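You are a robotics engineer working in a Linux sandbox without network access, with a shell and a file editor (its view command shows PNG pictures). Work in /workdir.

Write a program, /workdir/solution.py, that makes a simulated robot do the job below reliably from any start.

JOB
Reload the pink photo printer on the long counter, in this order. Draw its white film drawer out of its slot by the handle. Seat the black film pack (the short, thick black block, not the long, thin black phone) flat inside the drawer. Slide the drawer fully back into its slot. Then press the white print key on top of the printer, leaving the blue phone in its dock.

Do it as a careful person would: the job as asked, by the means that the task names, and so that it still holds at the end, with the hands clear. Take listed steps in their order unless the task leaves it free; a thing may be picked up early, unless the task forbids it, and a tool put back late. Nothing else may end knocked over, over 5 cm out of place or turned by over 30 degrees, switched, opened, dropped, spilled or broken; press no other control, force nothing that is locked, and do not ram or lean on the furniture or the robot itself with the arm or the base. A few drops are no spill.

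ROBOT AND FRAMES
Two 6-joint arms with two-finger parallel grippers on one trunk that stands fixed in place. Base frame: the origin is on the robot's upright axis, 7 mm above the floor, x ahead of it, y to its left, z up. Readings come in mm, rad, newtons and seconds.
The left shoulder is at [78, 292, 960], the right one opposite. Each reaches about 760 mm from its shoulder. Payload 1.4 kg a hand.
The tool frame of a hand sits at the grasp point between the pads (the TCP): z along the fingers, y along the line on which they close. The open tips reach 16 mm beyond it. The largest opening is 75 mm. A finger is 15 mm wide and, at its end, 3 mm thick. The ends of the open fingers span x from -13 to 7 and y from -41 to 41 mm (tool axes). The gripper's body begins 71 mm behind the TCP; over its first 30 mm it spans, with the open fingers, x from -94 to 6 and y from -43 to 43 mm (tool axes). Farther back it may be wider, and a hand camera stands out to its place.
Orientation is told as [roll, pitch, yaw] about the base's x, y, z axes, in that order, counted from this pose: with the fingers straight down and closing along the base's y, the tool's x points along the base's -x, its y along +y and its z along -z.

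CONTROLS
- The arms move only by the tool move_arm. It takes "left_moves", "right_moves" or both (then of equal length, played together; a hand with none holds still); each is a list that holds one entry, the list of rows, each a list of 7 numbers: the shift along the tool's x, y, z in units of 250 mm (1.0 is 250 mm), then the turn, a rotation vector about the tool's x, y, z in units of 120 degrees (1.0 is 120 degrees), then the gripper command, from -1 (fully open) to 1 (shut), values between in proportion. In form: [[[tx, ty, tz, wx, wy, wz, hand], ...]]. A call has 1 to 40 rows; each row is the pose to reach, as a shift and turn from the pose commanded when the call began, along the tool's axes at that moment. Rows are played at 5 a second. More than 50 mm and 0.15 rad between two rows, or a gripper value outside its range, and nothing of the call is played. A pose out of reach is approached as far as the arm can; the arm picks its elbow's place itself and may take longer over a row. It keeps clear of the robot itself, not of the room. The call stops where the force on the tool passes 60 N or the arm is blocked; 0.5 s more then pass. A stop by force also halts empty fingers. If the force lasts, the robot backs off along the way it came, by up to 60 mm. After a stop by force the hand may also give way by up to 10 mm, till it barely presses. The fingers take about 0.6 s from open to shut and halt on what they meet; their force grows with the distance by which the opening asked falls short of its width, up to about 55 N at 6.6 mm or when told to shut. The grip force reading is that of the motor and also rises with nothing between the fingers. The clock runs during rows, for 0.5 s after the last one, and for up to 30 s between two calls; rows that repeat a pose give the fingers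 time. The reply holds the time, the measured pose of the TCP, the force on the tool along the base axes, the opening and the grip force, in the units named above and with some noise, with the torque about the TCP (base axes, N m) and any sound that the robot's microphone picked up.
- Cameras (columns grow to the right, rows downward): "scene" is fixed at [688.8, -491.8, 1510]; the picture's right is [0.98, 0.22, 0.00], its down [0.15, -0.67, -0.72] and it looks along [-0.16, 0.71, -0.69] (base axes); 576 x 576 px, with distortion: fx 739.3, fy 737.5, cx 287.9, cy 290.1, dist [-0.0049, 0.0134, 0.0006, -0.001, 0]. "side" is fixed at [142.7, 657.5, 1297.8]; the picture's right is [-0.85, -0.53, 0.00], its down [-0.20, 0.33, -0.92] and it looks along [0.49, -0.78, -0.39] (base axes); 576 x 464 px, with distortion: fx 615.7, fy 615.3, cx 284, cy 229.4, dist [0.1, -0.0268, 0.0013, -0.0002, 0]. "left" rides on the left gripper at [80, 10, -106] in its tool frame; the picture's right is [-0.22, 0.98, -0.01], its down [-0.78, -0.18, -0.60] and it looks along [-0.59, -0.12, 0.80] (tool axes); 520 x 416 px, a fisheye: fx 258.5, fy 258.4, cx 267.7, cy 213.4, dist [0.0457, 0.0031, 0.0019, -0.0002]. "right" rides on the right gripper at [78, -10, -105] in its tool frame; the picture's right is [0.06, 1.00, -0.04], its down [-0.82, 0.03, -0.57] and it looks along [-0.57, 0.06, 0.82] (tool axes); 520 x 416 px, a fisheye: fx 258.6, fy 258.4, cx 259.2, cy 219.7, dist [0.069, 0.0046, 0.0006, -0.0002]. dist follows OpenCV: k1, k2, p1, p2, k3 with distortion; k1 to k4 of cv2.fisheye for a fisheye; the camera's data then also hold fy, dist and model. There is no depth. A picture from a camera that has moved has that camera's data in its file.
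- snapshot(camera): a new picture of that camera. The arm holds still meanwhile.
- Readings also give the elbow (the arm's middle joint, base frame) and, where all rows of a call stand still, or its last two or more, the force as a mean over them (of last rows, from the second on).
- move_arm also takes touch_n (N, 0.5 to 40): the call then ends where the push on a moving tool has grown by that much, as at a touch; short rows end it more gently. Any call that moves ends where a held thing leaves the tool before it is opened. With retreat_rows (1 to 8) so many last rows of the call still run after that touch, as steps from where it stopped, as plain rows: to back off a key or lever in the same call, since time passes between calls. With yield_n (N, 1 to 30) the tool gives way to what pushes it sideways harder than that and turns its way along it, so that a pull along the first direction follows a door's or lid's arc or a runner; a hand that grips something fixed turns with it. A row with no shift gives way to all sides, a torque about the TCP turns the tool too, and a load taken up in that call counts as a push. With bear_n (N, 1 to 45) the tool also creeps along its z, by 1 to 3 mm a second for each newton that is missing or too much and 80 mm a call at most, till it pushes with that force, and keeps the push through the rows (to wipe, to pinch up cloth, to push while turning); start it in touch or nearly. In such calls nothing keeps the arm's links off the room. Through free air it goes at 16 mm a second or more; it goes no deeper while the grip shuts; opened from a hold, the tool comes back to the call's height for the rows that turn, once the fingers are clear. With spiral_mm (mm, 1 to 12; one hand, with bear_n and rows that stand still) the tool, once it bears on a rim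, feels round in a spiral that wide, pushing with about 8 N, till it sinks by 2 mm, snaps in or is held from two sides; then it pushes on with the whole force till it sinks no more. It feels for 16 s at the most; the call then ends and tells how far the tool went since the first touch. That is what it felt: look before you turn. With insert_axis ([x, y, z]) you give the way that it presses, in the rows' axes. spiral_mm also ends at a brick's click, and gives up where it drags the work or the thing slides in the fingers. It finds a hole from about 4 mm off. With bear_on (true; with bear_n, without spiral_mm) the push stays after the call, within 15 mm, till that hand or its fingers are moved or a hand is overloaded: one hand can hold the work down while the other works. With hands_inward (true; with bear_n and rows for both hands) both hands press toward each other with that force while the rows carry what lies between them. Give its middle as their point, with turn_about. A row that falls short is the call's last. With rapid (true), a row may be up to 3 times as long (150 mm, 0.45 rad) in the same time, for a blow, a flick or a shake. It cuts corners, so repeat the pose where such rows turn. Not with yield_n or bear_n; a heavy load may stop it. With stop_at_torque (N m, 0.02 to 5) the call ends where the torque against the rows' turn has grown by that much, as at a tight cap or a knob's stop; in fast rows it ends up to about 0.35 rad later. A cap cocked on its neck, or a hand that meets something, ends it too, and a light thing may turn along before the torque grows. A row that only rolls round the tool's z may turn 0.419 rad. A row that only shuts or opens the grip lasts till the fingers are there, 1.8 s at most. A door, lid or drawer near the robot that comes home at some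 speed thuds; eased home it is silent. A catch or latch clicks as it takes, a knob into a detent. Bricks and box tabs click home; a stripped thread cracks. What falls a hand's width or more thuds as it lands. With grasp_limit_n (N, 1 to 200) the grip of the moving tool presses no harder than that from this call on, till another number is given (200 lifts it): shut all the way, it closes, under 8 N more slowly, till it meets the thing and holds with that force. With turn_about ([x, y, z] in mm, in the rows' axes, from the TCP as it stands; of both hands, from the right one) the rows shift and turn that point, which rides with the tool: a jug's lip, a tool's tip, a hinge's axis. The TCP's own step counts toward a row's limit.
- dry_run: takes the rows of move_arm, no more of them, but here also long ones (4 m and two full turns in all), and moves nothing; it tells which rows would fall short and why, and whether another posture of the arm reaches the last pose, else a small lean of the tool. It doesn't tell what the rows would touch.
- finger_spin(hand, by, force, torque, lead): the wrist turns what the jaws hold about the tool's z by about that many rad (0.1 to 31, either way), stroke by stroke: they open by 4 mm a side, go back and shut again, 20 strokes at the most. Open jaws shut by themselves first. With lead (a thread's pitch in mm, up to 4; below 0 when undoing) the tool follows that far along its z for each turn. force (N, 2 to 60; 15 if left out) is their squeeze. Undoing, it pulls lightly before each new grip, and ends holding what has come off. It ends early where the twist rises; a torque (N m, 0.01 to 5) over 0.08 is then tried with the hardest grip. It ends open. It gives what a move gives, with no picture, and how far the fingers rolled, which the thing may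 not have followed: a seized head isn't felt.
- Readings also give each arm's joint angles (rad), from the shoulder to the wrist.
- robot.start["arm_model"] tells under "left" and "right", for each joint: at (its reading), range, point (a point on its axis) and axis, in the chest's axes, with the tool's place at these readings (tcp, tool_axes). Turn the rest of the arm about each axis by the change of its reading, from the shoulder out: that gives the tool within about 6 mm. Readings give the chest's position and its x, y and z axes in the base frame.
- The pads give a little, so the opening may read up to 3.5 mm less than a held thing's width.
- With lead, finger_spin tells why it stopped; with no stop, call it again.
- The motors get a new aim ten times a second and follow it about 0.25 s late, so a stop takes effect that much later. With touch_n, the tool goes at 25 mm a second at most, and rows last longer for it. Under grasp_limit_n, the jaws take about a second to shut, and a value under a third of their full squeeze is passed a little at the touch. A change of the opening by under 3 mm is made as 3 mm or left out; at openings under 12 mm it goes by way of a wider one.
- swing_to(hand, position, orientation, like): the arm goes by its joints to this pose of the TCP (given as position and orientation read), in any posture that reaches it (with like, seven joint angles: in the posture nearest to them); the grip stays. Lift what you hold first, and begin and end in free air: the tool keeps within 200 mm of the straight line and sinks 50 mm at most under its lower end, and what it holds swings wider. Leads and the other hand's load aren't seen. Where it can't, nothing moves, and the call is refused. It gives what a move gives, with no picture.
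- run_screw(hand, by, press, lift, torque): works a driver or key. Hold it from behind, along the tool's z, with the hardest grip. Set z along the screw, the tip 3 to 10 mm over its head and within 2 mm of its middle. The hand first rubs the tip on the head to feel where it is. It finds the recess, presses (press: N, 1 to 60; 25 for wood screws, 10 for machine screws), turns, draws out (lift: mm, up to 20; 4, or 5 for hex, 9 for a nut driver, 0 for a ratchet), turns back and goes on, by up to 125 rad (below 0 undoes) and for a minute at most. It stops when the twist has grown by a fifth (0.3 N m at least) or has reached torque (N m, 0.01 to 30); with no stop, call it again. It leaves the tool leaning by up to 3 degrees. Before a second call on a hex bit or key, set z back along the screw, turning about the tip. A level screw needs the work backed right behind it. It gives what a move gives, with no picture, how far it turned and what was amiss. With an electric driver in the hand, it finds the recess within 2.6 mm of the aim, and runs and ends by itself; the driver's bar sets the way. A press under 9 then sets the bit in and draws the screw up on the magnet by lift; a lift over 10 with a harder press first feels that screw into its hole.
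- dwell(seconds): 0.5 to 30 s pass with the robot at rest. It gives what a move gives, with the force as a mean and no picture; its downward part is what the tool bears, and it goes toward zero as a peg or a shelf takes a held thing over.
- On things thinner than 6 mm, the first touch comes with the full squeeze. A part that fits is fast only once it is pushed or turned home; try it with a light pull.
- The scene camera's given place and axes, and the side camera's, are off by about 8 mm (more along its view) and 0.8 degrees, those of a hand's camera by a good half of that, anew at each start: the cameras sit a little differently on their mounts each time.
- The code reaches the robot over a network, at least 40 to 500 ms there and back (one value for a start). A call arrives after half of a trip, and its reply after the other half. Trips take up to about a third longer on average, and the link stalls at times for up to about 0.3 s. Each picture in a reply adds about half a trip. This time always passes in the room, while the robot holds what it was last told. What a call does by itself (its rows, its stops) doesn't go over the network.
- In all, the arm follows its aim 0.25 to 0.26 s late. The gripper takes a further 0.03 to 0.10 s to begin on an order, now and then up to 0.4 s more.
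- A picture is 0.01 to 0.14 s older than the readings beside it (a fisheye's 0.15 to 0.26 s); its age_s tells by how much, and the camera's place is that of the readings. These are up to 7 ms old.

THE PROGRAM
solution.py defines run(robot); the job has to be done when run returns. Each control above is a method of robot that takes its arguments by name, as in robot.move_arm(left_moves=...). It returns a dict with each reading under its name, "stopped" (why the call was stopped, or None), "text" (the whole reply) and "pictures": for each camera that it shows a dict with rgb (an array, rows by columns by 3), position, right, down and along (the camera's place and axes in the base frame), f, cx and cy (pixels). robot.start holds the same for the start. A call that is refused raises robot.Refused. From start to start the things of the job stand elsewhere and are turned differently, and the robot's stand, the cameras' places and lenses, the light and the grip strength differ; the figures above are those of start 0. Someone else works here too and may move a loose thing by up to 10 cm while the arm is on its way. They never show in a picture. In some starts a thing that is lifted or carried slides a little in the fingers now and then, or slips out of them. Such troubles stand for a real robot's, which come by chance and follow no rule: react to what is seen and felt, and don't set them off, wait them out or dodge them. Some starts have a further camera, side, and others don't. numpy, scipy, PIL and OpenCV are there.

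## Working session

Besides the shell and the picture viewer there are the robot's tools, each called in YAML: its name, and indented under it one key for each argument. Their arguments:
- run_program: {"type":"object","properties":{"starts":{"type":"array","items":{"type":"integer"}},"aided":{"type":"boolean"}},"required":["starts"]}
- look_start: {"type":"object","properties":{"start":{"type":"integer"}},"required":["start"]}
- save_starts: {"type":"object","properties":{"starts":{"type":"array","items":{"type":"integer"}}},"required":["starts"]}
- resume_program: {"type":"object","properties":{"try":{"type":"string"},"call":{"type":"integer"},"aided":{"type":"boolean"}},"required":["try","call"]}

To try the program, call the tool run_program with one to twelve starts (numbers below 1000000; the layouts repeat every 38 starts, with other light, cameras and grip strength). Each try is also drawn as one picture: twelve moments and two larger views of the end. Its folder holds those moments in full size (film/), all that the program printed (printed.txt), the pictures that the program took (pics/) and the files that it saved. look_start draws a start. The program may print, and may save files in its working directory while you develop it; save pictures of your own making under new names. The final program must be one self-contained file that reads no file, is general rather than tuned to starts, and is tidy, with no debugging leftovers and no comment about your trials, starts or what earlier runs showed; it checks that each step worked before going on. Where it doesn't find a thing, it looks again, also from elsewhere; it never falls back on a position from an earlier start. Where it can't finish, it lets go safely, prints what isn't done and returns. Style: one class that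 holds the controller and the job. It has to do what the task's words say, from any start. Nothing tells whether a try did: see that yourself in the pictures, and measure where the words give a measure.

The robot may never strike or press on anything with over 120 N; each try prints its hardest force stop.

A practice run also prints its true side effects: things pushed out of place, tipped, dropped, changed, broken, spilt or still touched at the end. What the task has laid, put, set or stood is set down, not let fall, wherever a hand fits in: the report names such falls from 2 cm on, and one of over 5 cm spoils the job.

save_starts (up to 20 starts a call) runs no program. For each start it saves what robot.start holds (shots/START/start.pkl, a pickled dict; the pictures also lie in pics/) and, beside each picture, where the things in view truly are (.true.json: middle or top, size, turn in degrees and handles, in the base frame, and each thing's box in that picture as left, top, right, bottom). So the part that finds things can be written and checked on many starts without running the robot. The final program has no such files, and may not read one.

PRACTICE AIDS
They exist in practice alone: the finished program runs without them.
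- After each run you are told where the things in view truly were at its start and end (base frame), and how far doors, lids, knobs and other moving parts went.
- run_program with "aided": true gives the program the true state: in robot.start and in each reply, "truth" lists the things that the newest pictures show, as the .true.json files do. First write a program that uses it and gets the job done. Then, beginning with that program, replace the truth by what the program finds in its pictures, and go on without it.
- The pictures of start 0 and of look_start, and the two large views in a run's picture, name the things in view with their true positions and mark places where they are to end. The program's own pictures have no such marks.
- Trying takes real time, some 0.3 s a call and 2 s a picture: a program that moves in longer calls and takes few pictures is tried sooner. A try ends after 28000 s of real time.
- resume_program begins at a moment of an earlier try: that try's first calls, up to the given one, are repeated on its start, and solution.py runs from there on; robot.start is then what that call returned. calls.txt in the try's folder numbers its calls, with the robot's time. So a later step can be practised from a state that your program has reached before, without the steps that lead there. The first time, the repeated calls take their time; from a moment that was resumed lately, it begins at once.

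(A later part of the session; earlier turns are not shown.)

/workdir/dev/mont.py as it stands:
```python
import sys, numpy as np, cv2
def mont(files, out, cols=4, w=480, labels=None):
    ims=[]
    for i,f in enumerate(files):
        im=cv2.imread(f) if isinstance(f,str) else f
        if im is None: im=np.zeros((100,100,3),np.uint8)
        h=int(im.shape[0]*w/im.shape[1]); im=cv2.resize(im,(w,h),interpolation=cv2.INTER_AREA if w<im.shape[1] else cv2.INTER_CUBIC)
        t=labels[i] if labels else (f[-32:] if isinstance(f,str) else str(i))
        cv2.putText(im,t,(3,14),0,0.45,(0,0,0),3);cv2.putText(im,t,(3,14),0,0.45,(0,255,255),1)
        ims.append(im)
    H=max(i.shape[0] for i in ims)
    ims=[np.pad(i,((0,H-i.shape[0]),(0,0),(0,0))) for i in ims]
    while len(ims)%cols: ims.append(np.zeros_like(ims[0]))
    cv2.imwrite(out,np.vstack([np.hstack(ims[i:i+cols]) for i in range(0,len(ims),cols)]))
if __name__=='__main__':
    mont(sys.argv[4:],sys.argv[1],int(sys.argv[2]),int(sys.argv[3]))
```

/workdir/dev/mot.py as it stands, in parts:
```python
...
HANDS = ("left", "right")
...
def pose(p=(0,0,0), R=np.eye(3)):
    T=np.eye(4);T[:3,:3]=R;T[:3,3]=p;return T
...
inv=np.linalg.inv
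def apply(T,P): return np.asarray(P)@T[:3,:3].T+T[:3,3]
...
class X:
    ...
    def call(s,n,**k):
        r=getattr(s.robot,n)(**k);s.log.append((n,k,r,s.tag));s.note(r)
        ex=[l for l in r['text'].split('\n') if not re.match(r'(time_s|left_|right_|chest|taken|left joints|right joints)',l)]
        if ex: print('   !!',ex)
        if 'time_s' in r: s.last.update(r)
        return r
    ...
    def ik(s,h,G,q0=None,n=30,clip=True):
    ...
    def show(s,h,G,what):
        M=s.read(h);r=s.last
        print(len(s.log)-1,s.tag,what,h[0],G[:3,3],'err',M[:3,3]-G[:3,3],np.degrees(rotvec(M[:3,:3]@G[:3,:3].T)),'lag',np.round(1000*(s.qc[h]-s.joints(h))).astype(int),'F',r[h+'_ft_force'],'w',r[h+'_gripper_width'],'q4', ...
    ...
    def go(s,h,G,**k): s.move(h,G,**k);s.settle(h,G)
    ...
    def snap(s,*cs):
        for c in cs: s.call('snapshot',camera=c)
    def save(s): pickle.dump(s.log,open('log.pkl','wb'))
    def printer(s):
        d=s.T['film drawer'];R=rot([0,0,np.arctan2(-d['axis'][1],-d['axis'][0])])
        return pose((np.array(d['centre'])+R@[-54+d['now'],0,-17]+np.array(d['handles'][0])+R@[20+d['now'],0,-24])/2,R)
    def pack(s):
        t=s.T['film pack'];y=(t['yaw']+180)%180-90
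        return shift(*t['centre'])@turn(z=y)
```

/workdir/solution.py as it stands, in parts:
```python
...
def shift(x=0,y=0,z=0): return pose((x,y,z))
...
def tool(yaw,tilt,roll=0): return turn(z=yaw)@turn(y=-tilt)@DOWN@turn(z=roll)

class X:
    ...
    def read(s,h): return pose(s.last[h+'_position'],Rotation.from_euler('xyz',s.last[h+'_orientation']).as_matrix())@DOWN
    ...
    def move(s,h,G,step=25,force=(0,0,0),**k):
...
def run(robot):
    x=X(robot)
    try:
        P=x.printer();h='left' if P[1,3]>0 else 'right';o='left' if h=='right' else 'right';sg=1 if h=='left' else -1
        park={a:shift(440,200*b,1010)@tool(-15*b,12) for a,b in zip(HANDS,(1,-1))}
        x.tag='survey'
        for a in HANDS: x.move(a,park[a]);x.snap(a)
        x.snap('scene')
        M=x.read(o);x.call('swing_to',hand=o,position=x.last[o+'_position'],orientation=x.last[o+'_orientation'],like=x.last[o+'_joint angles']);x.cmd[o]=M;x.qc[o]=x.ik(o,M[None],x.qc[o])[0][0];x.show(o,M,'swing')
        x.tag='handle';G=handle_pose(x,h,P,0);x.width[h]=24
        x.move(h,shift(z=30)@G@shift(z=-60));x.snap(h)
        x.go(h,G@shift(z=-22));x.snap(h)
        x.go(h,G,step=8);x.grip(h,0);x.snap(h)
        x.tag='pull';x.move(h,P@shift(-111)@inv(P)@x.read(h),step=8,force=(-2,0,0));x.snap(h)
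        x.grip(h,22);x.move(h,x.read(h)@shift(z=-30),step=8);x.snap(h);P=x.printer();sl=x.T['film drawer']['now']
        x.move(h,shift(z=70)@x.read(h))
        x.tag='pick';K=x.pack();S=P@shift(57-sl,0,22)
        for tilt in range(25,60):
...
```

run_program:
  starts: [14]
  aided: true

```text
start 14: the program crashed; ended at 31 s after 24 calls; force stops 0; side effects: none; picture: runs/004_start14/film.png
truly, at the start (base frame, mm): film drawer middle [797.0, 59.0, 808.0], slid to 0.0 (shut 0.0, open 110.0); film pack middle [552.0, -99.0, 800.0], turned -93.0 degrees; photo printer print key middle [772.0, 14.0, 854.0], slid to -0.0 (shut 0.0, open 3.0)
truly, at the end (base frame, mm): film drawer middle [688.0, 62.0, 808.0], slid to 110.0 (shut 0.0, open 110.0); film pack middle [552.0, -99.0, 800.0], turned -93.0 degrees; film drawer top [691.0, 62.0, 804.0], turned -92.0 degrees; photo printer print key middle [773.0, 14.0, 854.0], slid to -0.0 (shut 0.0, open 3.0); mobile phone middle [593.0, -348.0, 795.0], turned 86.0 degrees; ballpoint pen middle [608.0, -57.0, 554.0], turned -178.0 degrees; ballpoint pen middle [608.0, -24.0, 554.0], turned -177.0 degrees; ballpoint pen middle [607.0, -90.0, 554.0], turned -178.0 degrees; ballpoint pen middle [609.0, 9.0, 554.0], turned 179.0 degrees; ballpoint pen middle [607.0, -123.0, 554.0], turned 175.0 degrees; ballpoint pen middle [610.0, 42.0, 554.0], turned 178.0 degrees; photo printer middle [843.0, 20.0, 824.0], turned -92.0 degrees; second counter top drawer middle [686.0, -179.0, 599.0], slid to 38.0 (shut 0.0, open 448.0); mobile phone middle [855.0, 80.0, 857.0], turned 89.0 degrees; ballpoint pen middle [606.0, -156.0, 554.0], turned 175.0 degrees; ballpoint pen middle [605.0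, -189.0, 554.0], turned -179.0 degrees
truly, parts that move: film drawer slides from 0 (shut) to 110 (open) mm: 0 at the start, 0 to 110 on the way, 110 at the end; photo printer print key slides from 0 (shut) to 3 (open) mm: -0 at the start, -0 to -0 on the way, -0 at the end; second counter top drawer slides from 0 (shut) to 448 (open) mm: 38 at the start, 38 to 38 on the way, 38 at the end
g [ -3  16   0 -11  -7  -8] F [-8.4, 3.6, 1.5] w 24.1 q4 0.759 sl 0.0
12 handle   set l [717.2  62.7 819.3] err [1.5 0.1 0.5] [-0.2 -0.1  0.1] lag [ -2  10  12 -13  -5  -9] F [-6.2, 3.1, 1.4] w 24.1 q4 0.75 sl 0.0
13 handle   set l [717.2  62.7 819.3] err [ 1.2  0.1 -0. ] [-0.  -0.3 -0.2] lag [ 0  8 12 -7 -3 -6] F [0.9, -0.4, 1.0] w 24.1 q4 0.761 sl 0.0
14 handle grip l [717.5  63.  817.3] err [0. 0. 0.] [0. 0. 0.] lag [ 0 11  0  3 -1 -7] F [0.8, -2.0, 1.1] w 6.1 q4 0.771 sl 0.1
16 pull move l [606.5  66.3 817.3] err [-0.  -1.1 -0.3] [-0.7 -0.3  0.2] lag [  8 -12  12  33  -1   3] F [6.5, -2.8, -3.2] w 5.9 q4 1.625 sl 109.9
18 pull grip l [601.5  64.2 812.4] err [0. 0. 0.] [0. 0. 0.] lag [  2 -12   4  21  -3   1] F [3.7, -0.6, -2.1] w 21.9 q4 1.635 sl 110.0
19 pull move l [579.   71.3 831. ] err [-0.9  0.4 -0.8] [-0.1  0.1 -0. ] lag [  4 -13   4  -5   6   4] F [4.2, -2.1, -0.7] w 21.9 q4 1.766 sl 110.0
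21 pull move l [578.1  71.7 900.2] err [ 0.2 -1.  -0.2] [ 0.   0.1 -0.1] lag [  3 -16  -5   5   7   5] F [0.5, 1.1, -4.0] w 21.9 q4 1.696 sl 110.0
tilt 46 [[0.4 1.2 0.6 0.6 1.9 0.3]
 [0.8 1.1 0.9 0.6 2.1 0.6]]
   !! ['left hand out of reach, approached as far as the arm can: row 13 (row 13: the arm would meet the other arm; short by 4.0 mm and 0.035 rad)']
22 pick move l [500.1 -96.3 879.1] err [22.8 51.3  5.4] [ 18.   -4.6 -20. ] lag [  72  137 -264  249   57  577] F [-7.3, 10.1, -0.6] w 74.6 q4 1.26 sl 110.0
Traceback (most recent call last):
  File "solution.py", line 137, in run
    x.go(h,shift(z=28)@K@g);x.snap(h)
    ~~~~^^^^^^^^^^^^^^^^^^^
  File "solution.py", line 94, in go
    def go(s,h,G,**k): s.move(h,G,**k);s.settle(h,G)
                       ~~~~~~^^^^^^^^^
  File "solution.py", line 88, in move
    s.play(h,out,**k);s.show(h,G,'move')
    ~~~~~~^^^^^^^^^^^
  File "solution.py", line 72, in play
    r=s.call('move_arm',**{h+'_moves':[rows.tolist()]},**k);s.cmd[h]=P[i:i+40][-1]
  File "solution.py", line 42, in call
    r=getattr(s.robot,n)(**k);s.log.append((n,k,r,s.tag));s.note(r)
Refused: row 1 steps farther than a row can; nothing moved
```

```bash
cd /workdir; head -12 runs/004_start14/printed.txt | cut -c1-170; sed -n 4,7p runs/004_start14/calls.txt; python3 - <<'E'
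s=open('solution.py').read()
s=s.replace("        x.tag='handle';G=","        x.move(o,shift(380,-380*sg,1000)@tool(25*sg,10))\n        x.tag='handle';G=")
open('solution.py','w').write(s)
E
```

```text
1 survey move l [ 440.  200. 1010.] err [ 1.4 -0.5 -0.7] [-0.2 -0.3 -0. ] lag [ -3  14 -13   0  -3  -6] F [-4.7, 1.0, -3.3] w 75.0 q4 1.1 sl 0.0
3 survey move r [ 440. -200. 1010.] err [ 1.2 -0.6 -1.6] [-0.1 -0.2 -0.1] lag [ -3  15 -18   2  -7  -6] F [-10.9, -1.1, -5.7] w 75.0 q4 1.108 sl 0.0
6 survey swing r [ 441.2 -200.6 1008.4] err [ 0.3  0.1 -0.3] [ 0.  -0.1  0.2] lag [ 0  0 -1  2  1  3] F [0.2, 0.3, -0.8] w 75.0 q4 1.107 sl 0.0
handle tilt 51
7 handle move l [672.   76.6 886.2] err [ 1.2 -1.   0.4] [0.  0.1 0. ] lag [ -3   7   6 -20  -6  -8] F [-7.2, 2.3, 0.6] w 24.1 q4 1.176 sl 0.0
9 handle move l [700.7  67.8 832.9] err [-1.3 -0.1  0. ] [0.1 0.1 0.1] lag [ -6  18 -17  -2  -9  -8] F [-4.8, 1.1, 1.8] w 24.1 q4 0.976 sl 0.0
11 handle move l [717.2  62.7 819.3] err [-0.3  1.4  2. ] [0.2 0.4 0.1] lag [ -3  16   0 -11  -7  -8] F [-8.4, 3.6, 1.5] w 24.1 q4 0.759 sl 0.0
12 handle   set l [717.2  62.7 819.3] err [1.5 0.1 0.5] [-0.2 -0.1  0.1] lag [ -2  10  12 -13  -5  -9] F [-6.2, 3.1, 1.4] w 24.1 q4 0.75 sl 0.0
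13 handle   set l [717.2  62.7 819.3] err [ 1.2  0.1 -0. ] [-0.  -0.3 -0.2] lag [ 0  8 12 -7 -3 -6] F [0.9, -0.4, 1.0] w 24.1 q4 0.761 sl 0.0
14 handle grip l [717.5  63.  817.3] err [0. 0. 0.] [0. 0. 0.] lag [ 0 11  0  3 -1 -7] F [0.8, -2.0, 1.1] w 6.1 q4 0.771 sl 0.1
16 pull move l [606.5  66.3 817.3] err [-0.  -1.1 -0.3] [-0.7 -0.3  0.2] lag [  8 -12  12  33  -1   3] F [6.5, -2.8, -3.2] w 5.9 q4 1.625 sl 109.9
18 pull grip l [601.5  64.2 812.4] err [0. 0. 0.] [0. 0. 0.] lag [  2 -12   4  21  -3   1] F [3.7, -0.6, -2.1] w 21.9 q4 1.635 sl 110.0
4 5.6 s snapshot
5 6.0 s snapshot
6 7.0 s swing_to
7 11.8 s move_arm
```

run_program:
  starts: [14]
  aided: true

```text
start 14: the program ran to its end; ended at 133 s after 112 calls; force stops 0; side effects: none; picture: runs/005_start14/film.png
truly, at the start (base frame, mm): film drawer middle [797.0, 59.0, 808.0], slid to 0.0 (shut 0.0, open 110.0); film pack middle [552.0, -99.0, 800.0], turned -93.0 degrees; photo printer print key middle [772.0, 14.0, 854.0], slid to -0.0 (shut 0.0, open 3.0)
truly, at the end (base frame, mm): film drawer middle [798.0, 59.0, 808.0], slid to 0.2 (shut 0.0, open 110.0); photo printer print key middle [773.0, 14.0, 854.0], slid to -0.0 (shut 0.0, open 3.0); mobile phone middle [593.0, -348.0, 795.0], turned 86.0 degrees; card pouch middle [579.0, -504.0, 791.0], turned 74.0 degrees; card pouch middle [537.0, -660.0, 791.0], turned 81.0 degrees; trip form middle [617.0, 482.0, 791.0], its own corners [[689.0, 589.0, 791.0], [542.0, 586.0, 791.0], [545.0, 376.0, 791.0], [693.0, 379.0, 791.0]], 100% lying open; filament printer switch middle [723.0, -595.0, 842.0], slid to 0.0 (shut 0.0, open 12.0)
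truly, parts that move: film drawer slides from 0 (shut) to 110 (open) mm: 0 at the start, 0 to 108.4 on the way, 0.2 at the end; photo printer print key slides from 0 (shut) to 3 (open) mm: -0 at the start, -0 to 3 on the way, -0 at the end; filament printer switch slides from 0 (shut) to 12 (open) mm: 0 at the start, 0 to 0 on the way, 0 at the end; second counter top drawer slides from 0 (shut) to 448 (open) mm: 38 at the start, 38 to 38 on the way, 38 at the end; printer bed slides from -50 (shut) to 65 (open) mm: 0 at the start, 0 to 0 on the way, 0 at the end
 17 -6 -6  2 -6] F [-4.4, 2.6, 2.0] w 0.5 q4 0.876 sl 0.2
86 key move l [759.6  18.8 874.1] err [1.5 0.5 4.2] [ 0.  -0.2 -0.1] lag [-2  9 14 -6 -3 -3] F [-12.3, 6.8, 2.4] w 0.5 q4 0.475 sl 0.2
87 key   set l [759.6  18.8 874.1] err [ 0.2  0.8 -5.1] [ 0.3  0.2 -0.1] lag [-1 -2 20 -8 -1  1] F [1.0, -1.2, 0.6] w 0.5 q4 0.503 sl 0.2
88 key   set l [759.6  18.8 874.1] err [-0.7  0.3 -6.4] [ 0.4  0.5 -0.1] lag [  0 -11  22 -11   1   4] F [2.3, -1.1, -0.8] w 0.5 q4 0.504 sl 0.2
89 key   set l [759.6  18.8 874.1] err [ -1.4   1.2 -10.2] [ 0.4  0.6 -0.1] lag [  1 -16   3   1   3   5] F [7.4, -3.5, -1.7] w 0.5 q4 0.525 sl 0.2
90 key   set l [759.6  18.8 874.1] err [-1.1  1.6 -6.9] [0.2 0.7 0.2] lag [  2 -19  -8   1   0   2] F [-1.8, 0.8, -1.4] w 0.5 q4 0.518 sl 0.2
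91 key   set l [759.6  18.8 874.1] err [-0.  -0.8  4.4] [-0.4 -0.5  0.1] lag [  0  -9 -19  13  -2  -1] F [6.7, -3.4, -2.5] w 0.5 q4 0.517 sl 0.2
92 key   set l [759.6  18.8 874.1] err [-0.3  0.5  2.5] [-0.2 -0.1 -0. ] lag [  1   5 -40  22   0  -3] F [1.9, -1.2, -2.8] w 0.5 q4 0.522 sl 0.2
94 key move l [759.6  18.8 862.1] err [ 1.2 -0.8  6.8] [-0.3 -0.6 -0. ] lag [ 1 17 -1 -8  1 -4] F [0.1, 0.6, 1.5] w 0.5 q4 0.485 sl 0.2
   !! ['heard: click']
95 key move l [759.6  18.8 862.1] err [-0.  -0.8 -0.8] [-0.1 -0.2 -0.1] lag [ 0 22 15 21  0  0] F [-1.6, 0.0, 2.6] w 0.4 q4 0.494 sl 0.2
1.0
97 key move l [759.6  18.8 862.1] err [-0.1 -0.3 -1.7] [ 0.1  0.2 -0.1] lag [ 0 18 34 48 -1 10] F [-6.3, 3.7, 4.9] w 0.3 q4 0.49 sl 0.2
1.2
99 key move l [759.6  18.8 862.1] err [-0.3 -0.5 -2.1] [-0.5  0.3  0.1] lag [-1 18 34 61 -4 13] F [-2.9, 1.5, 3.2] w 0.3 q4 0.49 sl 0.2
1.7
101 key move l [759.6  18.8 862.1] err [-0.7  0.8 -2.7] [ 0.5  1.7 -0. ] lag [ 0 19 91 38 -9  8] F [-4.0, 1.7, 5.3] w 0.3 q4 0.438 sl 0.2
3.0
103 key move l [759.6  18.8 862.1] err [-1.1  0.1 -4.2] [ 0.6  1.9 -0. ] lag [  1  17 108  49 -12  18] F [-9.1, 3.2, 8.7] w 0.1 q4 0.435 sl 0.2
3.0
106 key move l [759.6  18.8 862.1] err [-0.6 -1.7 -2.8] [-0.  -0.   0.1] lag [ -2   2  40  56 -15   9] F [-2.7, 1.4, 2.2] w 0.2 q4 0.483 sl 0.2
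107 key move l [759.6  18.8 862.1] err [ 1.2 -1.   4.6] [-0.   0.2 -0.2] lag [ -3 -27  59 -29  -2   3] F [5.5, -3.5, -1.2] w 0.5 q4 0.45 sl 0.2
108 key move l [749.6  18.8 892.1] err [ 1.6  0.8 -3.2] [-0.   0.2  0.2] lag [  5 -32  37 -22   4   1] F [16.7, -7.9, -3.9] w 0.5 q4 0.665 sl 0.2
110 end move l [ 440.  200. 1010.] err [-2.1 -1.2 -2.1] [0.2 0.3 0. ] lag [ -9 -11  -3  12  -8   2] F [5.1, -1.1, 0.6] w 0.5 q4 1.11 sl 0.2
```

```bash
cd /workdir; sed -n 15,78p runs/005_start14/printed.txt | cut -c1-150 | grep -v ' set ' | sed 's/F \[.*\] w/w/'; python3 dev/mont.py view/a.png 5 400 $(ls runs/005_start14/pics/*.png | tail -n +14 | sed -n '1,5p;6,7p;9,13p;19,21p;23p;26p;29,31p')
```

```text
21 pull grip l [604.1  65.3 813.1] err [0. 0. 0.] [0. 0. 0.] lag [  8 -17  18   9   1   7] w 21.9 q4 1.611 sl 108.2
22 pull move l [581.8  72.2 831.9] err [-0.1 -0.9 -0.2] [-0.3  0.1 -0.2] lag [  5 -14   9  -6  11   6] w 21.9 q4 1.738 sl 108.4
24 pull move l [581.7  71.3 901.7] err [-1.   0.9  0.2] [ 0.1  0.2 -0. ] lag [  5 -10 -14   6   9   7] w 21.9 q4 1.674 sl 108.4
tilt 46 [[0.4 1.2 0.5 0.6 1.8 0.3]
 [0.8 1.1 0.9 0.6 2.1 0.6]]
25 pick move l [500.1 -96.3 879.1] err [-0.9 -0.6 -0.5] [-0.  -0.   0.3] lag [ 1 11 -7  5  0 -1] w 74.6 q4 0.998 sl 108.4
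27 pick move l [530.  -97.8 837.1] err [0.5 2.1 1. ] [ 0.2 -0.   0.3] lag [ -2  18 -14 -12  -9  -8] w 74.6 q4 0.887 sl 108.4
32 pick move l [530.  -97.8 809.1] err [-2.3 -0.6 -0. ] [-0.1 -0.1 -0.2] lag [ -1  24 -10   3   2   3] w 74.6 q4 0.949 sl 108.4
37 pick grip l [530.5 -97.8 807.7] err [0. 0. 0.] [0. 0. 0.] lag [  0  18 -10   0   3   3] w 63.6 q4 0.909 sl 108.4
38 pick grip l [530.3 -98.  807.7] err [0. 0. 0.] [0. 0. 0.] lag [  0  19 -12   2   2   3] w 63.6 q4 0.909 sl 108.4
39 held move l [530.  -97.8 864.1] err [-1.8  1.7 -7.1] [0.6 0.5 0.1] lag [ -1 -20 -21  11   0   0] w 63.6 q4 0.826 sl 108.4
{'name': 'film pack', 'centre': [550.0, -98.0, 848.0], 'size': [64.0, 92.0, 18.0], 'yaw': -93.0, 'tilt': 1, 'foot_top_z': [838.0, 857.0]}
41 held move l [670.   63.  862.1] err [-1.7  0.8 -3.7] [ 0.5  0.8 -0.2] lag [ -4   1   9 -11  -3  -2] w 63.6 q4 0.518 sl 108.4
{'name': 'film pack', 'centre': [693.0, 60.0, 856.0], 'size': [64.0, 92.0, 18.0], 'yaw': -92.0, 'tilt': 1, 'foot_top_z': [846.0, 866.0]} [692.   62.3 
49 held move l [668.8  65.1 850. ] err [-2.9  1.6 -9.6] [0.3 0.8 0. ] lag [ -1 -17 -14   2   4  -3] w 63.6 q4 0.674 sl 108.4
51 held move l [668.8  65.1 832. ] err [-2.4  0.4 -7.4] [0.3 0.8 0. ] lag [ -2   0  13 -17   0  -5] w 63.6 q4 0.7 sl 108.4
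{'name': 'film pack', 'centre': [690.0, 64.0, 829.0], 'size': [64.0, 92.0, 18.0], 'yaw': -92.0, 'tilt': 1, 'foot_top_z': [819.0, 839.0]}
59 held move l [668.8  65.1 820. ] err [-0.8  0.9 -2.5] [0.3 0.4 0. ] lag [ -2   6  19 -20   1  -7] w 63.6 q4 0.723 sl 108.4
{'name': 'film pack', 'centre': [689.0, 65.0, 814.0], 'size': [64.0, 92.0, 18.0], 'yaw': -92.0, 'tilt': 1, 'foot_top_z': [804.0, 823.0]}
62 placed grip l [668.1  64.1 818.4] err [0. 0. 0.] [0. 0. 0.] lag [ -4   9  16 -14   4  -6] w 71.6 q4 0.717 sl 108.3
63 placed move l [668.1  64.1 853.4] err [ 0.7  1.2 -1.2] [ 0.2 -0.1 -0. ] lag [ -3 -15 -12  14   3  -2] w 71.6 q4 0.625 sl 108.4
{'name': 'film pack', 'centre': [690.0, 65.0, 813.0], 'size': [64.0, 92.0, 18.0], 'yaw': -92.0, 'tilt': 0, 'foot_top_z': [804.0, 822.0]}
65 placed move l [618.8  65.3 892.2] err [-3.2  1.3 -9. ] [ 0.3  0.6 -0.2] lag [  4 -14 -20  10   8  10] w 71.6 q4 1.101 sl 108.4
handle tilt 51
68 close move l [579.7  78.2 893.9] err [-1.1 -0.8 -1.7] [-0.   0.3 -0.1] lag [  0 -16  10 -13  -3 -10] w 23.6 q4 1.731 sl 108.4
70 close move l [593.2  73.9 832.9] err [-0.3  0.6 -0.5] [-0.1 -0.  -0. ] lag [ -2  15 -15  -3  -2  -8] w 23.6 q4 1.71 sl 108.4
72 close move l [609.8  68.6 819.3] err [ 0.7  0.9 -0.5] [-0.  -0.1  0.1] lag [-2 12 -9 11 -4 -7] w 23.6 q4 1.609 sl 108.4
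73 close grip l [609.   69.2 818. ] err [0. 0. 0.] [0. 0. 0.] lag [ -2  14 -10   3   0  -8] w 6.1 q4 1.609 sl 108.2
74 close move l [709.3  65.2 818. ] err [ 0.6  0.  -0.1] [-0.5  0.1  0.4] lag [ -9   7  -7 -23   1 -23] w 6.1 q4 0.862 sl 7.8
7.8 [743.3  61.9 791. ]
76 close move l [715.3  64.9 818. ] err [-0. -0.  0.] [-0.6  0.1  0.5] lag [-11  10 -14 -18   3 -27] w 6.1 q4 0.798 sl 2.6
2.6 [743.6  61.1 791. ]
   !! ['heard: thud']
78 close move l [719.3  64.8 818. ] err [-1.2  0.3  0.4] [-0.4  0.4  0.5] lag [-12  14 -15 -28   4 -25] w 6.1 q4 0.742 sl -0.0
-0.0 [743.5  61.2 791. ]
80 close grip l [717.2  63.6 818.7] err [0. 0. 0.] [0. 0. 0.] lag [-14  18 -22 -23   4 -29] w 22.1 q4 0.749 sl 0.0
81 close move l [687.4  73.1 843.7] err [ 1.3  1.9 -5.8] [ 0.4 -0.  -0.1] lag [  4 -27  12   0   4   6] w 22.1 q4 1.091 sl 0.2
82 close move l [681.3  77.4 914.2] err [ 0.5  0.9 -2.1] [ 0.1  0.3 -0.1] lag [  7 -19  -5   5   8   8] w 0.5 q4 1.045 sl 0.2
key tilt 70
84 key move l [734.6  18.8 897.1] err [1.3 0.4 4.9] [-0.2 -0.6  0.1] lag [ 5 17 -6 -6  2 -6] w 0.5 q4 0.876 sl 0.2
86 key move l [759.6  18.8 874.1] err [1.5 0.5 4.2] [ 0.  -0.2 -0.1] lag [-2  9 14 -6 -3 -3] w 0.5 q4 0.475 sl 0.2
94 key move l [759.6  18.8 862.1] err [ 1.2 -0.8  6.8] [-0.3 -0.6 -0. ] lag [ 1 17 -1 -8  1 -4] w 0.5 q4 0.485 sl 0.2
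```

View /workdir/view/a.png

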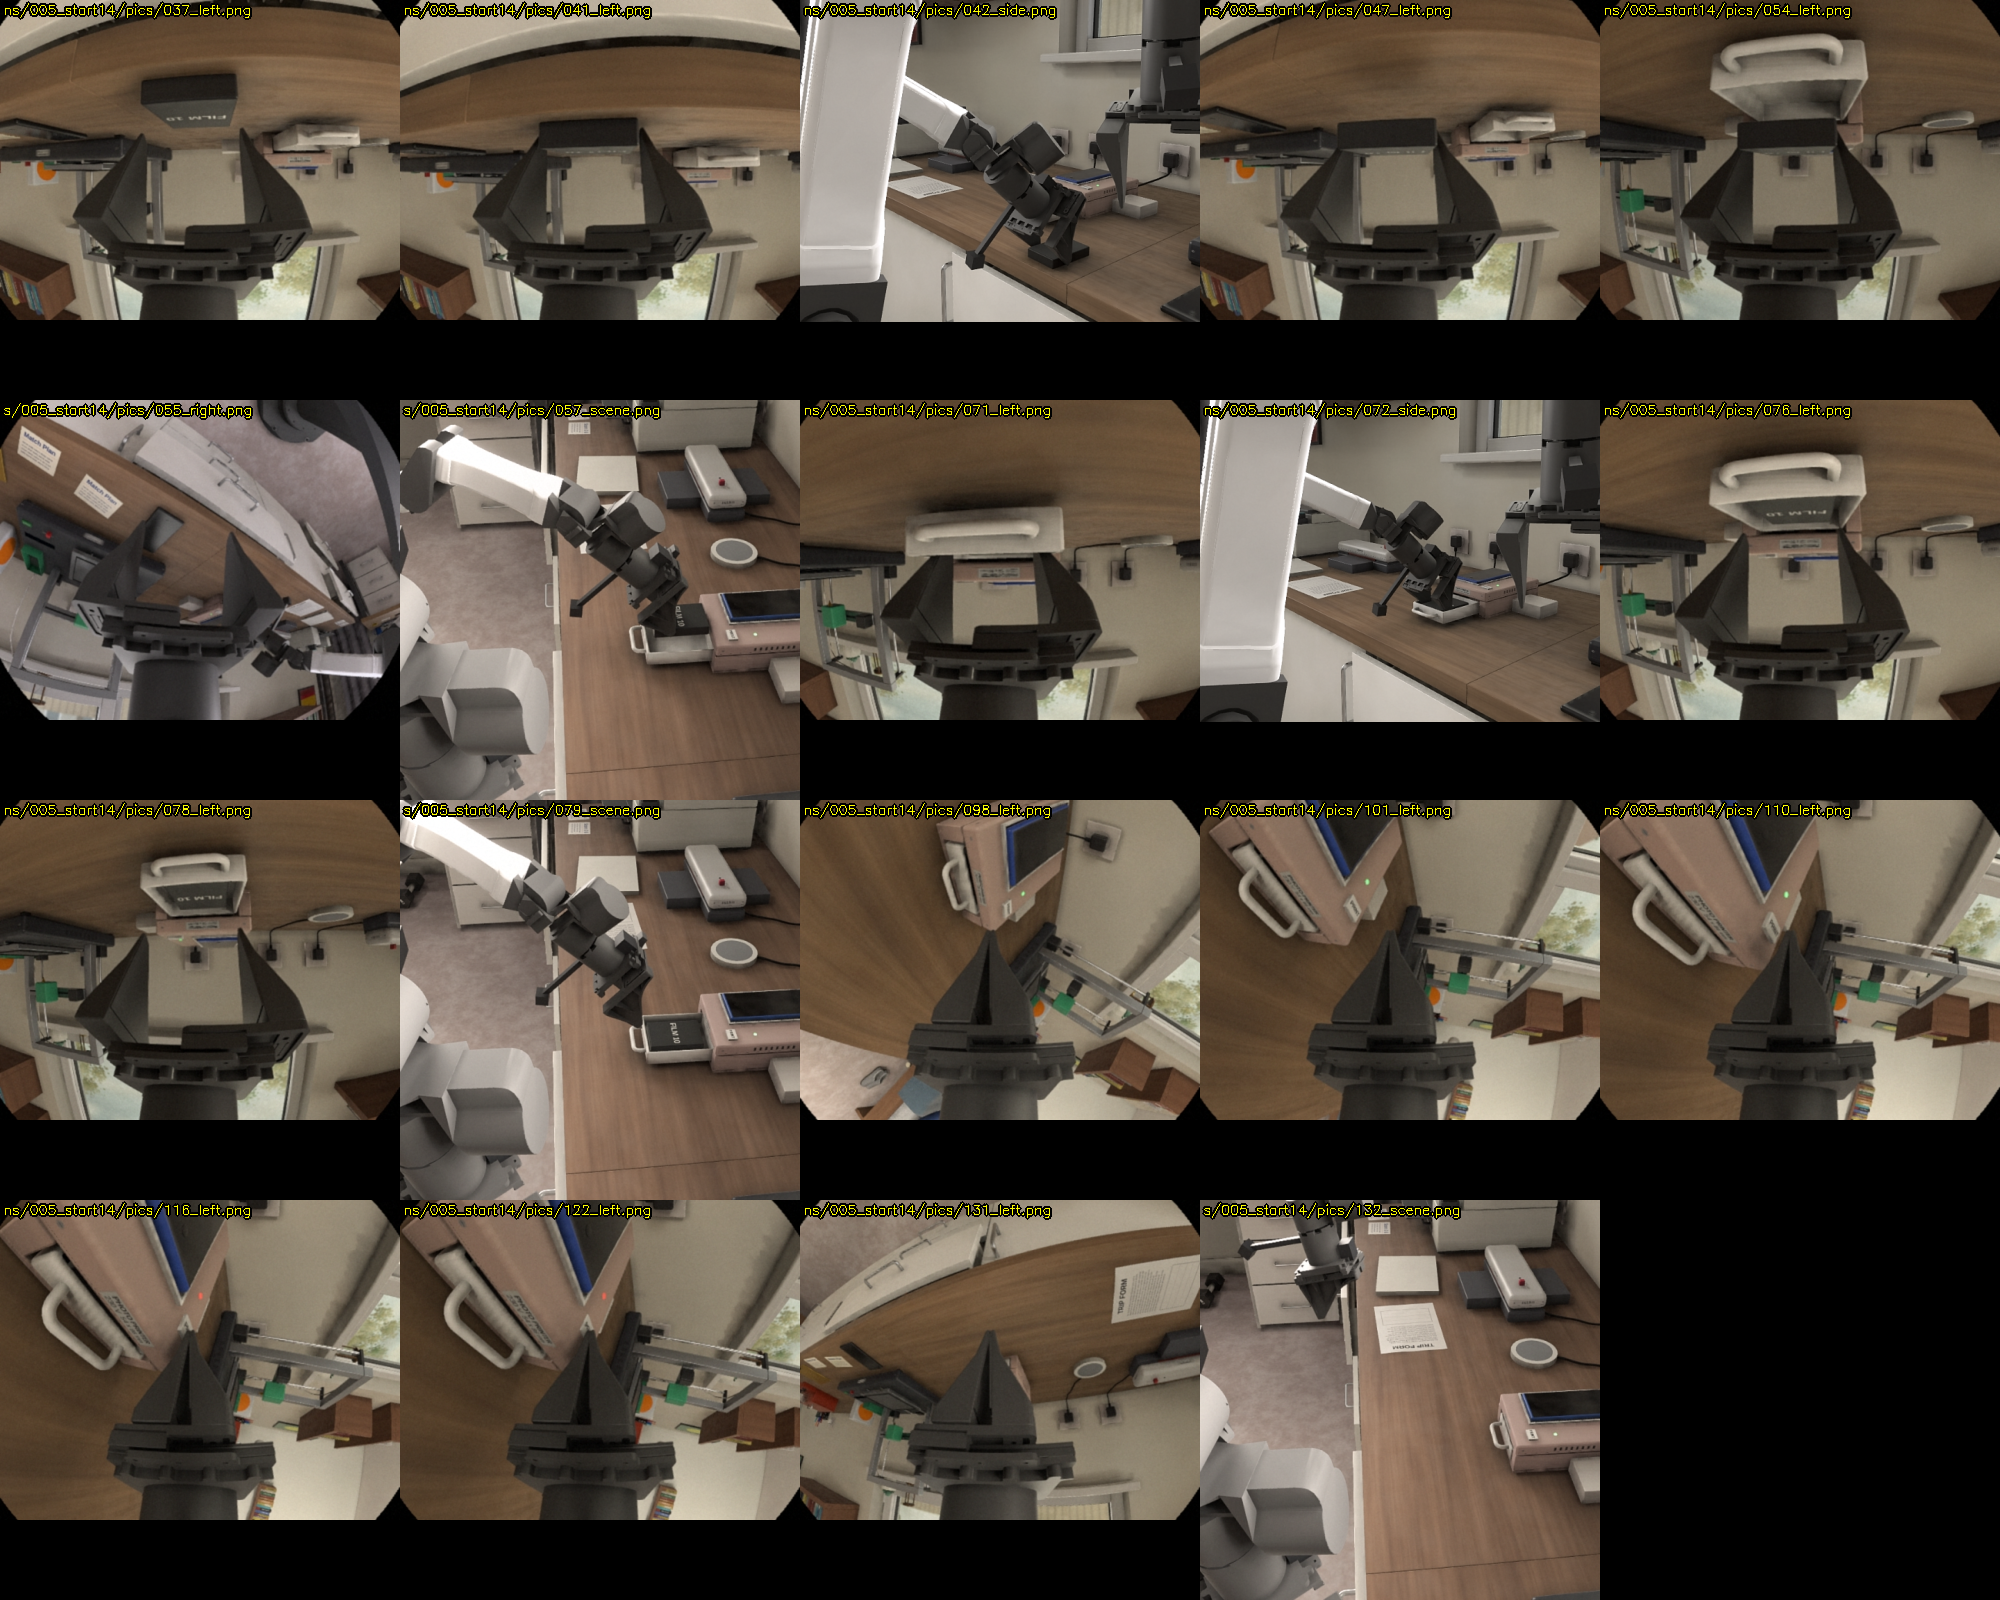

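```bash
cd /workdir; cp solution.py dev/aided1.py; cat dev/mot.py - > solution.py <<'E'
def run(robot):
    x=X(robot)
    x.show=lambda *a:None
    try:
        P=x.printer();K=x.pack();h='left' if K[1,3]>-40 else 'right';o='left' if h=='right' else 'right';sg=1 if h=='left' else -1
        park={a:shift(470,200*b,1010)@tool(-25*b,20) for a,b in zip(HANDS,(1,-1))}
        x.tag='survey'
        for a in HANDS:
            x.move(a,park[a]);x.snap(a)
            M=x.read(a);x.call('swing_to',hand=a,position=x.last[a+'_position'],orientation=x.last[a+'_orientation'],like=x.last[a+'_joint angles']);x.cmd[a]=M;x.qc[a]=x.ik(a,M[None],x.qc[a])[0][0]
        x.move(o,shift(380,-380*sg,1000)@tool(25*sg,10))
        x.tag='drag';x.width[h]=0
        sh=np.array([60,300*sg,0]);c=min([apply(K,[e*32,0,9]) for e in (1,-1)],key=lambda p:np.linalg.norm((p-sh)[:2]))
        for tilt in range(20,85,3):
            G=shift(*c)@tool(np.degrees(np.arctan2(*(c-sh)[1::-1])),tilt,90*sg)@shift(z=-15)
            q,m=x.ik(h,(shift(z=30)@G)[None])
            if m[0]<.5 and q[0,2]>.6: break
        print('tilt',tilt,x.T['film pack'])
        x.move(h,shift(-25,0,55)@G,grasp_limit_n=20);x.snap(h);x.go(h,shift(z=12)@G);x.snap(h)
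        x.move(h,G,step=3,force=(0,0,-3));X.show(x,h,G,'press')
        for d in (25,50,75,100):
            x.move(h,shift(-d)@G,step=6,force=(-1,0,-3));X.show(x,h,shift(-d)@G,'drag');t=x.T['film pack'];print(t['centre'],t['yaw'],t['tilt'])
        x.move(h,shift(z=60)@x.read(h));x.snap(h)
        if x.robot.start['pictures']['scene']['f']==755.5:
            h='left';x.tag='key'
            for tilt in range(40,85):
                G=P@shift(31,-46,66)@inv(pose(R=P[:3,:3]))@tool(-20*sg,tilt,90*sg)@shift(z=-15)
                q,m=x.ik(h,(shift(z=15)@G)[None])
                if m[0]<.5 and q[0,2]>.7: break
            x.move(h,shift(-100,0,35)@G);x.move(h,shift(-25,0,35)@G);x.snap(h);x.go(h,shift(z=12)@G);x.snap(h)
            x.move(h,G,step=3);x.move(h,G,force=(0,0,-3));x.move(h,shift(-25,0,35)@G);x.snap(h)
            for i in range(3): x.call('dwell',seconds=5);x.snap(h)
    finally:
        x.save()
E
```

```text
(no output)
```

run_program:
  starts: [16,1,17]
  aided: true

```text
start 16: the program ran to its end; ended at 33 s after 18 calls; force stops 0; side effects: none; picture: runs/006_start16/film.png
truly, at the start (base frame, mm): film drawer middle [785.0, 66.0, 820.0], slid to 0.0 (shut 0.0, open 110.0); film pack middle [649.0, 22.0, 812.0], turned -9.0 degrees; photo printer print key middle [761.0, 20.0, 866.0], slid to -0.0 (shut 0.0, open 3.0); mobile phone middle [575.0, -357.0, 807.0], turned 79.0 degrees; card pouch middle [533.0, -520.0, 803.0], turned 107.0 degrees; ballpoint pen middle [549.0, -313.0, 565.0], turned 175.0 degrees; ballpoint pen middle [550.0, -280.0, 565.0], turned 180.0 degrees; ballpoint pen middle [549.0, -346.0, 565.0], turned 178.0 degrees; ballpoint pen middle [550.0, -247.0, 565.0], turned 179.0 degrees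; ballpoint pen middle [548.0, -379.0, 565.0], turned -178.0 degrees; ballpoint pen middle [551.0, -214.0, 565.0], turned -178.0 degrees; ballpoint pen middle [551.0, -181.0, 565.0], turned -179.0 degrees; second counter top drawer middle [632.0, -172.0, 611.0], slid to 81.2 (shut 0.0, open 448.0); ballpoint pen middle [552.0, -148.0, 565.0], turned 175.0 degrees; ballpoint pen middle [552.0, -115.0, 565.0], turned 175.0 degrees; card pouch middle [574.0, -662.0, 803.0], turned 64.0 degrees
truly, at the end (base frame, mm): film drawer middle [785.0, 66.0, 820.0], slid to 0.0 (shut 0.0, open 110.0); film pack middle [555.0, 24.0, 812.0], turned -8.0 degrees; film drawer top [789.0, 66.0, 816.0], turned -92.0 degrees; photo printer print key middle [761.0, 20.0, 866.0], slid to -0.0 (shut 0.0, open 3.0); mobile phone middle [575.0, -357.0, 807.0], turned 79.0 degrees; card pouch middle [533.0, -520.0, 803.0], turned 107.0 degrees; mobile phone middle [843.0, 87.0, 869.0], turned 89.0 degrees; photo printer middle [831.0, 27.0, 836.0], turned -92.0 degrees; ballpoint pen middle [555.0, 50.0, 565.0], turned 178.0 degrees; ballpoint pen middle [555.0, 17.0, 565.0], turned 179.0 degrees; ballpoint pen middle [554.0, -16.0, 565.0], turned -177.0 degrees; ballpoint pen middle [553.0, -49.0, 565.0], turned -178.0 degrees; ballpoint pen middle [553.0, -82.0, 565.0], turned -178.0 degrees; ballpoint pen middle [552.0, -115.0, 565.0], turned 175.0 degrees; second counter top drawer middle [632.0, -172.0, 611.0], slid to 81.2 (shut 0.0, open 448.0); ballpoint pen middle [552.0, -148.0, 565.0], turned 175.0 degrees
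truly, parts that move: film drawer slides from 0 (shut) to 110 (open) mm: 0 at the start, 0 to 0 on the way, 0 at the end; photo printer print key slides from 0 (shut) to 3 (open) mm: -0 at the start, -0 to -0 on the way, -0 at the end; second counter top drawer slides from 0 (shut) to 448 (open) mm: 81.2 at the start, 81.2 to 81.2 on the way, 81.2 at the end; printer bed slides from -50 (shut) to 65 (open) mm: 0 at the start, 0 to 0 on the way, 0 at the end; filament printer switch slides from 0 (shut) to 12 (open) mm: 0 at the start, 0 to 0 on the way, 0 at the end
   miss 5.646262510281323 2.859473525373117e-13
tilt 32 {'name': 'film pack', 'centre': [649.0, 22.0, 812.0], 'size': [64.0, 92.0, 18.0], 'yaw': -9.0, 'tilt': 0, 'foot_top_z': [803.0, 821.0]}
12 drag press l [646.7  56.7 833.7] err [-0.4  0.4 -0. ] [-0.2  0.2 -0.2] lag [ -2  41   5  29 -10   4] F [0.8, -0.7, 4.1] w 0.0 q4 0.81 sl 0.0
13 drag drag l [621.7  56.7 833.7] err [ 0.9 -0.3  0.2] [-0.4 -0.5  0.1] lag [  8  14  14  65 -12  15] F [6.9, -3.7, 3.2] w 0.0 q4 1.068 sl 0.0
[633.0, 23.0, 812.0] -9.0 0
14 drag drag l [596.7  56.7 833.7] err [ 0.1 -0.7  0.5] [-0.2 -0.2  0.3] lag [  5  10  24  52 -18  10] F [9.7, -6.0, 1.7] w 0.0 q4 1.248 sl 0.0
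[607.0, 22.0, 812.0] -8.0 0
15 drag drag l [571.7  56.7 833.7] err [ 1.  -1.4 -0.1] [-0.5 -0.2  0. ] lag [  7   6  26  53 -11  15] F [6.4, -3.0, 2.1] w 0.0 q4 1.403 sl 0.0
[583.0, 22.0, 812.0] -8.0 0
16 drag drag l [546.7  56.7 833.7] err [-1.   0.  -0.1] [-0.2 -0.2  0.1] lag [  6  12  14  56 -17  14] F [4.7, -2.2, 1.7] w 0.0 q4 1.553 sl 0.0
[556.0, 23.0, 812.0] -8.0 0

start 1: the program crashed; ended at 40 s after 33 calls; force stops 0; side effects: photo printer print is still touched; picture: runs/006_start1/film.png
truly, at the start (base frame, mm): film drawer middle [747.0, 101.0, 822.0], slid to 0.0 (shut 0.0, open 110.0); film pack middle [614.0, 3.0, 814.0], turned 22.0 degrees; photo printer print key middle [728.0, 53.0, 868.0], slid to -0.0 (shut 0.0, open 3.0); mobile phone middle [589.0, -335.0, 810.0], turned 133.0 degrees; card pouch middle [579.0, -459.0, 805.0], turned 96.0 degrees; card pouch middle [593.0, -588.0, 805.0], turned 96.0 degrees; second counter top drawer middle [703.0, -144.0, 614.0], slid to 0.0 (shut 0.0, open 448.0); filament printer switch middle [753.0, -557.0, 856.0], slid to 0.0 (shut 0.0, open 12.0); printer bed middle [830.0, -378.0, 865.0], slid to 0.0 (shut -50.0, open 65.0)
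truly, at the end (base frame, mm): film drawer middle [747.0, 101.0, 822.0], slid to 0.0 (shut 0.0, open 110.0); film pack middle [521.0, 3.0, 814.0], turned 22.0 degrees; photo printer print key middle [728.0, 53.0, 865.0], slid to 3.0 (shut 0.0, open 3.0); photo printer middle [797.0, 68.0, 838.0], turned -85.0 degrees; mobile phone middle [801.0, 129.0, 871.0], turned 96.0 degrees; photo printer cord middle [981.0, 95.0, 832.0]; mobile phone middle [589.0, -335.0, 810.0], turned 133.0 degrees; card pouch middle [579.0, -459.0, 805.0], turned 96.0 degrees; charging pad middle [811.0, 369.0, 812.0], turned -75.0 degrees; second counter top drawer middle [703.0, -144.0, 614.0], slid to 0.0 (shut 0.0, open 448.0); photo printer plug middle [1073.0, 75.0, 890.0], turned -84.0 degrees; card pouch middle [593.0, -588.0, 805.0], turned 96.0 degrees; charging pad cord middle [967.0, 359.0, 815.0]; charging pad plug middle [1047.0, 324.0, 890.0], turned -84.0 degrees; filament printer switch middle [753.0, -557.0, 856.0], slid to 0.0 (shut 0.0, open 12.0)
truly, parts that move: film drawer slides from 0 (shut) to 110 (open) mm: 0 at the start, 0 to 0 on the way, 0 at the end; photo printer print key slides from 0 (shut) to 3 (open) mm: -0 at the start, -0 to 3 on the way, 3 at the end; second counter top drawer slides from 0 (shut) to 448 (open) mm: 0 at the start, 0 to 0 on the way, 0 at the end; filament printer switch slides from 0 (shut) to 12 (open) mm: 0 at the start, 0 to 0 on the way, 0 at the end; printer bed slides from -50 (shut) to 65 (open) mm: 0 at the start, 0 to 0 on the way, 0 at the end
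   miss 4.541014138178491 1.3305842608441893e-13
tilt 23 {'name': 'film pack', 'centre': [614.0, 3.0, 814.0], 'size': [64.0, 92.0, 18.0], 'yaw': 22.0, 'tilt': 0, 'foot_top_z': [805.0, 823.0]}
17 drag press l [596.8  35.3 836.8] err [ 0.4 -1.4  2.5] [-0.4 -0.4  0.1] lag [  0  36  17  26 -12   5] F [4.6, -3.3, 7.0] w 0.0 q4 0.803 sl 0.0
18 drag drag l [571.8  35.3 836.8] err [ 2.8 -1.9  3. ] [-0.5 -0.7 -0.1] lag [  7  10  28  48 -17  17] F [6.2, -2.8, 3.1] w 0.0 q4 1.038 sl 0.0
[600.0, 2.0, 814.0] 22.0 0
19 drag drag l [546.8  35.3 836.8] err [ 3.1 -2.4  2.8] [-0.7 -1.   0.1] lag [  7  12  20  58 -19  14] F [10.4, -5.1, 2.8] w 0.0 q4 1.229 sl 0.0
[575.0, 2.0, 814.0] 22.0 0
20 drag drag l [521.8  35.3 836.8] err [ 2.1 -1.7  2.9] [-0.6 -0.6  0.1] lag [  8  10  26  44 -17  14] F [9.1, -5.8, 2.6] w 0.0 q4 1.375 sl 0.0
[549.0, 2.0, 814.0] 22.0 0
21 drag drag l [496.8  35.3 836.8] err [ 0.  -1.6  2.4] [-0.4 -0.3 -0.2] lag [  6  12  21  39 -15  16] F [5.2, -2.4, 3.1] w 0.0 q4 1.511 sl 0.0
[522.0, 2.0, 814.0] 22.0 0
   !! ['heard: click']
Traceback (most recent call last):
  File "solution.py", line 136, in run
    x.move(h,G,step=3);x.move(h,G,force=(0,0,-3));x.move(h,shift(-25,0,35)@G);x.snap(h)
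                                                  ~~~~~~^^^^^^^^^^^^^^^^^^^^^
  File "solution.py", line 88, in move
    s.play(h,out,**k);s.show(h,G,'move')
    ~~~~~~^^^^^^^^^^^
  File "solution.py", line 72, in play
    r=s.call('move_arm',**{h+'_moves':[rows.tolist()]},**k);s.cmd[h]=P[i:i+40][-1]
  File "solution.py", line 42, in call
    r=getattr(s.robot,n)(**k);s.log.append((n,k,r,s.tag));s.note(r)
Refused: row 1 steps farther than a row can; nothing moved

start 17: the program ran to its end; ended at 28 s after 19 calls; force stops 0; side effects: none; picture: runs/006_start17/film.png
truly, at the start (base frame, mm): film drawer middle [769.0, 41.0, 819.0], slid to 0.0 (shut 0.0, open 110.0); film pack middle [637.0, -111.0, 810.0], turned 25.0 degrees; film drawer top [772.0, 41.0, 814.0], turned -87.0 degrees; photo printer print key middle [747.0, -6.0, 865.0], slid to -0.0 (shut 0.0, open 3.0)
truly, at the end (base frame, mm): film drawer middle [769.0, 41.0, 819.0], slid to 0.0 (shut 0.0, open 110.0); film pack middle [548.0, -111.0, 810.0], turned 25.0 degrees; photo printer print key middle [747.0, -6.0, 865.0], slid to -0.0 (shut 0.0, open 3.0); trip form middle [558.0, 450.0, 802.0], its own corners [[623.0, 562.0, 802.0], [475.0, 548.0, 802.0], [494.0, 339.0, 802.0], [642.0, 352.0, 802.0]], 100% lying open; mobile phone middle [597.0, -380.0, 806.0], turned 91.0 degrees; second counter top drawer middle [641.0, -206.0, 610.0], slid to 72.5 (shut 0.0, open 448.0); ballpoint pen middle [554.0, -90.0, 564.0], turned -174.0 degrees; ballpoint pen middle [553.0, -57.0, 564.0], turned -173.0 degrees; ballpoint pen middle [556.0, -123.0, 564.0], turned -174.0 degrees; photo printer middle [817.0, 6.0, 834.0], turned -87.0 degrees; ballpoint pen middle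 [551.0, -24.0, 564.0], turned -177.0 degrees; mobile phone middle [825.0, 67.0, 868.0], turned 93.0 degrees; ballpoint pen middle [558.0, -156.0, 564.0], turned 179.0 degrees; ballpoint pen middle [560.0, -189.0, 564.0], turned 179.0 degrees; ballpoint pen middle [562.0, -222.0, 564.0], turned -175.0 degrees; ballpoint pen middle [564.0, -255.0, 564.0], turned -174.0 degrees
truly, parts that move: film drawer slides from 0 (shut) to 110 (open) mm: 0 at the start, 0 to 0 on the way, 0 at the end; photo printer print key slides from 0 (shut) to 3 (open) mm: -0 at the start, -0 to -0 on the way, -0 at the end; second counter top drawer slides from 0 (shut) to 448 (open) mm: 72.5 at the start, 72.5 to 72.5 on the way, 72.5 at the end
   miss 6.624605534718346 2.5888529317087914e-13
   miss 6.8222727238380445 3.162319797566831e-13
tilt 23 {'name': 'film pack', 'centre': [637.0, -111.0, 810.0], 'size': [64.0, 92.0, 18.0], 'yaw': 25.0, 'tilt': 0, 'foot_top_z': [801.0, 819.0]}
13 drag press r [618.  -84.1 832.8] err [-2.8 -0.4  3.5] [-0.   0.4 -0.1] lag [ -1  46  17   6 -10   8] F [5.9, 4.0, 7.6] w 0.0 q4 0.819 sl 0.0
14 drag drag r [593.  -84.1 832.8] err [4.6 0.3 4.5] [ 0.6 -1.1 -0.1] lag [ 10  15  23  56 -14  18] F [7.1, 2.2, 2.9] w 0.0 q4 1.063 sl 0.0
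[622.0, -113.0, 810.0] 24.0 0
15 drag drag r [568.  -84.1 832.8] err [4.8 0.5 4.2] [ 0.5 -1.4 -0.2] lag [  9  14  20  62 -20  16] F [7.5, 1.5, 2.7] w 0.0 q4 1.253 sl 0.0
[597.0, -113.0, 810.0] 24.0 0
16 drag drag r [543.  -84.1 832.8] err [5.9 1.9 4. ] [ 0.7 -1.4 -0.3] lag [  8   7  30  58 -24  13] F [6.5, 2.7, 2.7] w 0.0 q4 1.405 sl 0.0
[574.0, -112.0, 810.0] 24.0 0
17 drag drag r [518.  -84.1 832.8] err [5.  2.8 3.6] [ 0.7 -1.4 -0.3] lag [  5   7  27  59 -25  11] F [5.1, 1.4, 3.5] w 0.0 q4 1.546 sl 0.0
[548.0, -111.0, 810.0] 24.0 0
```

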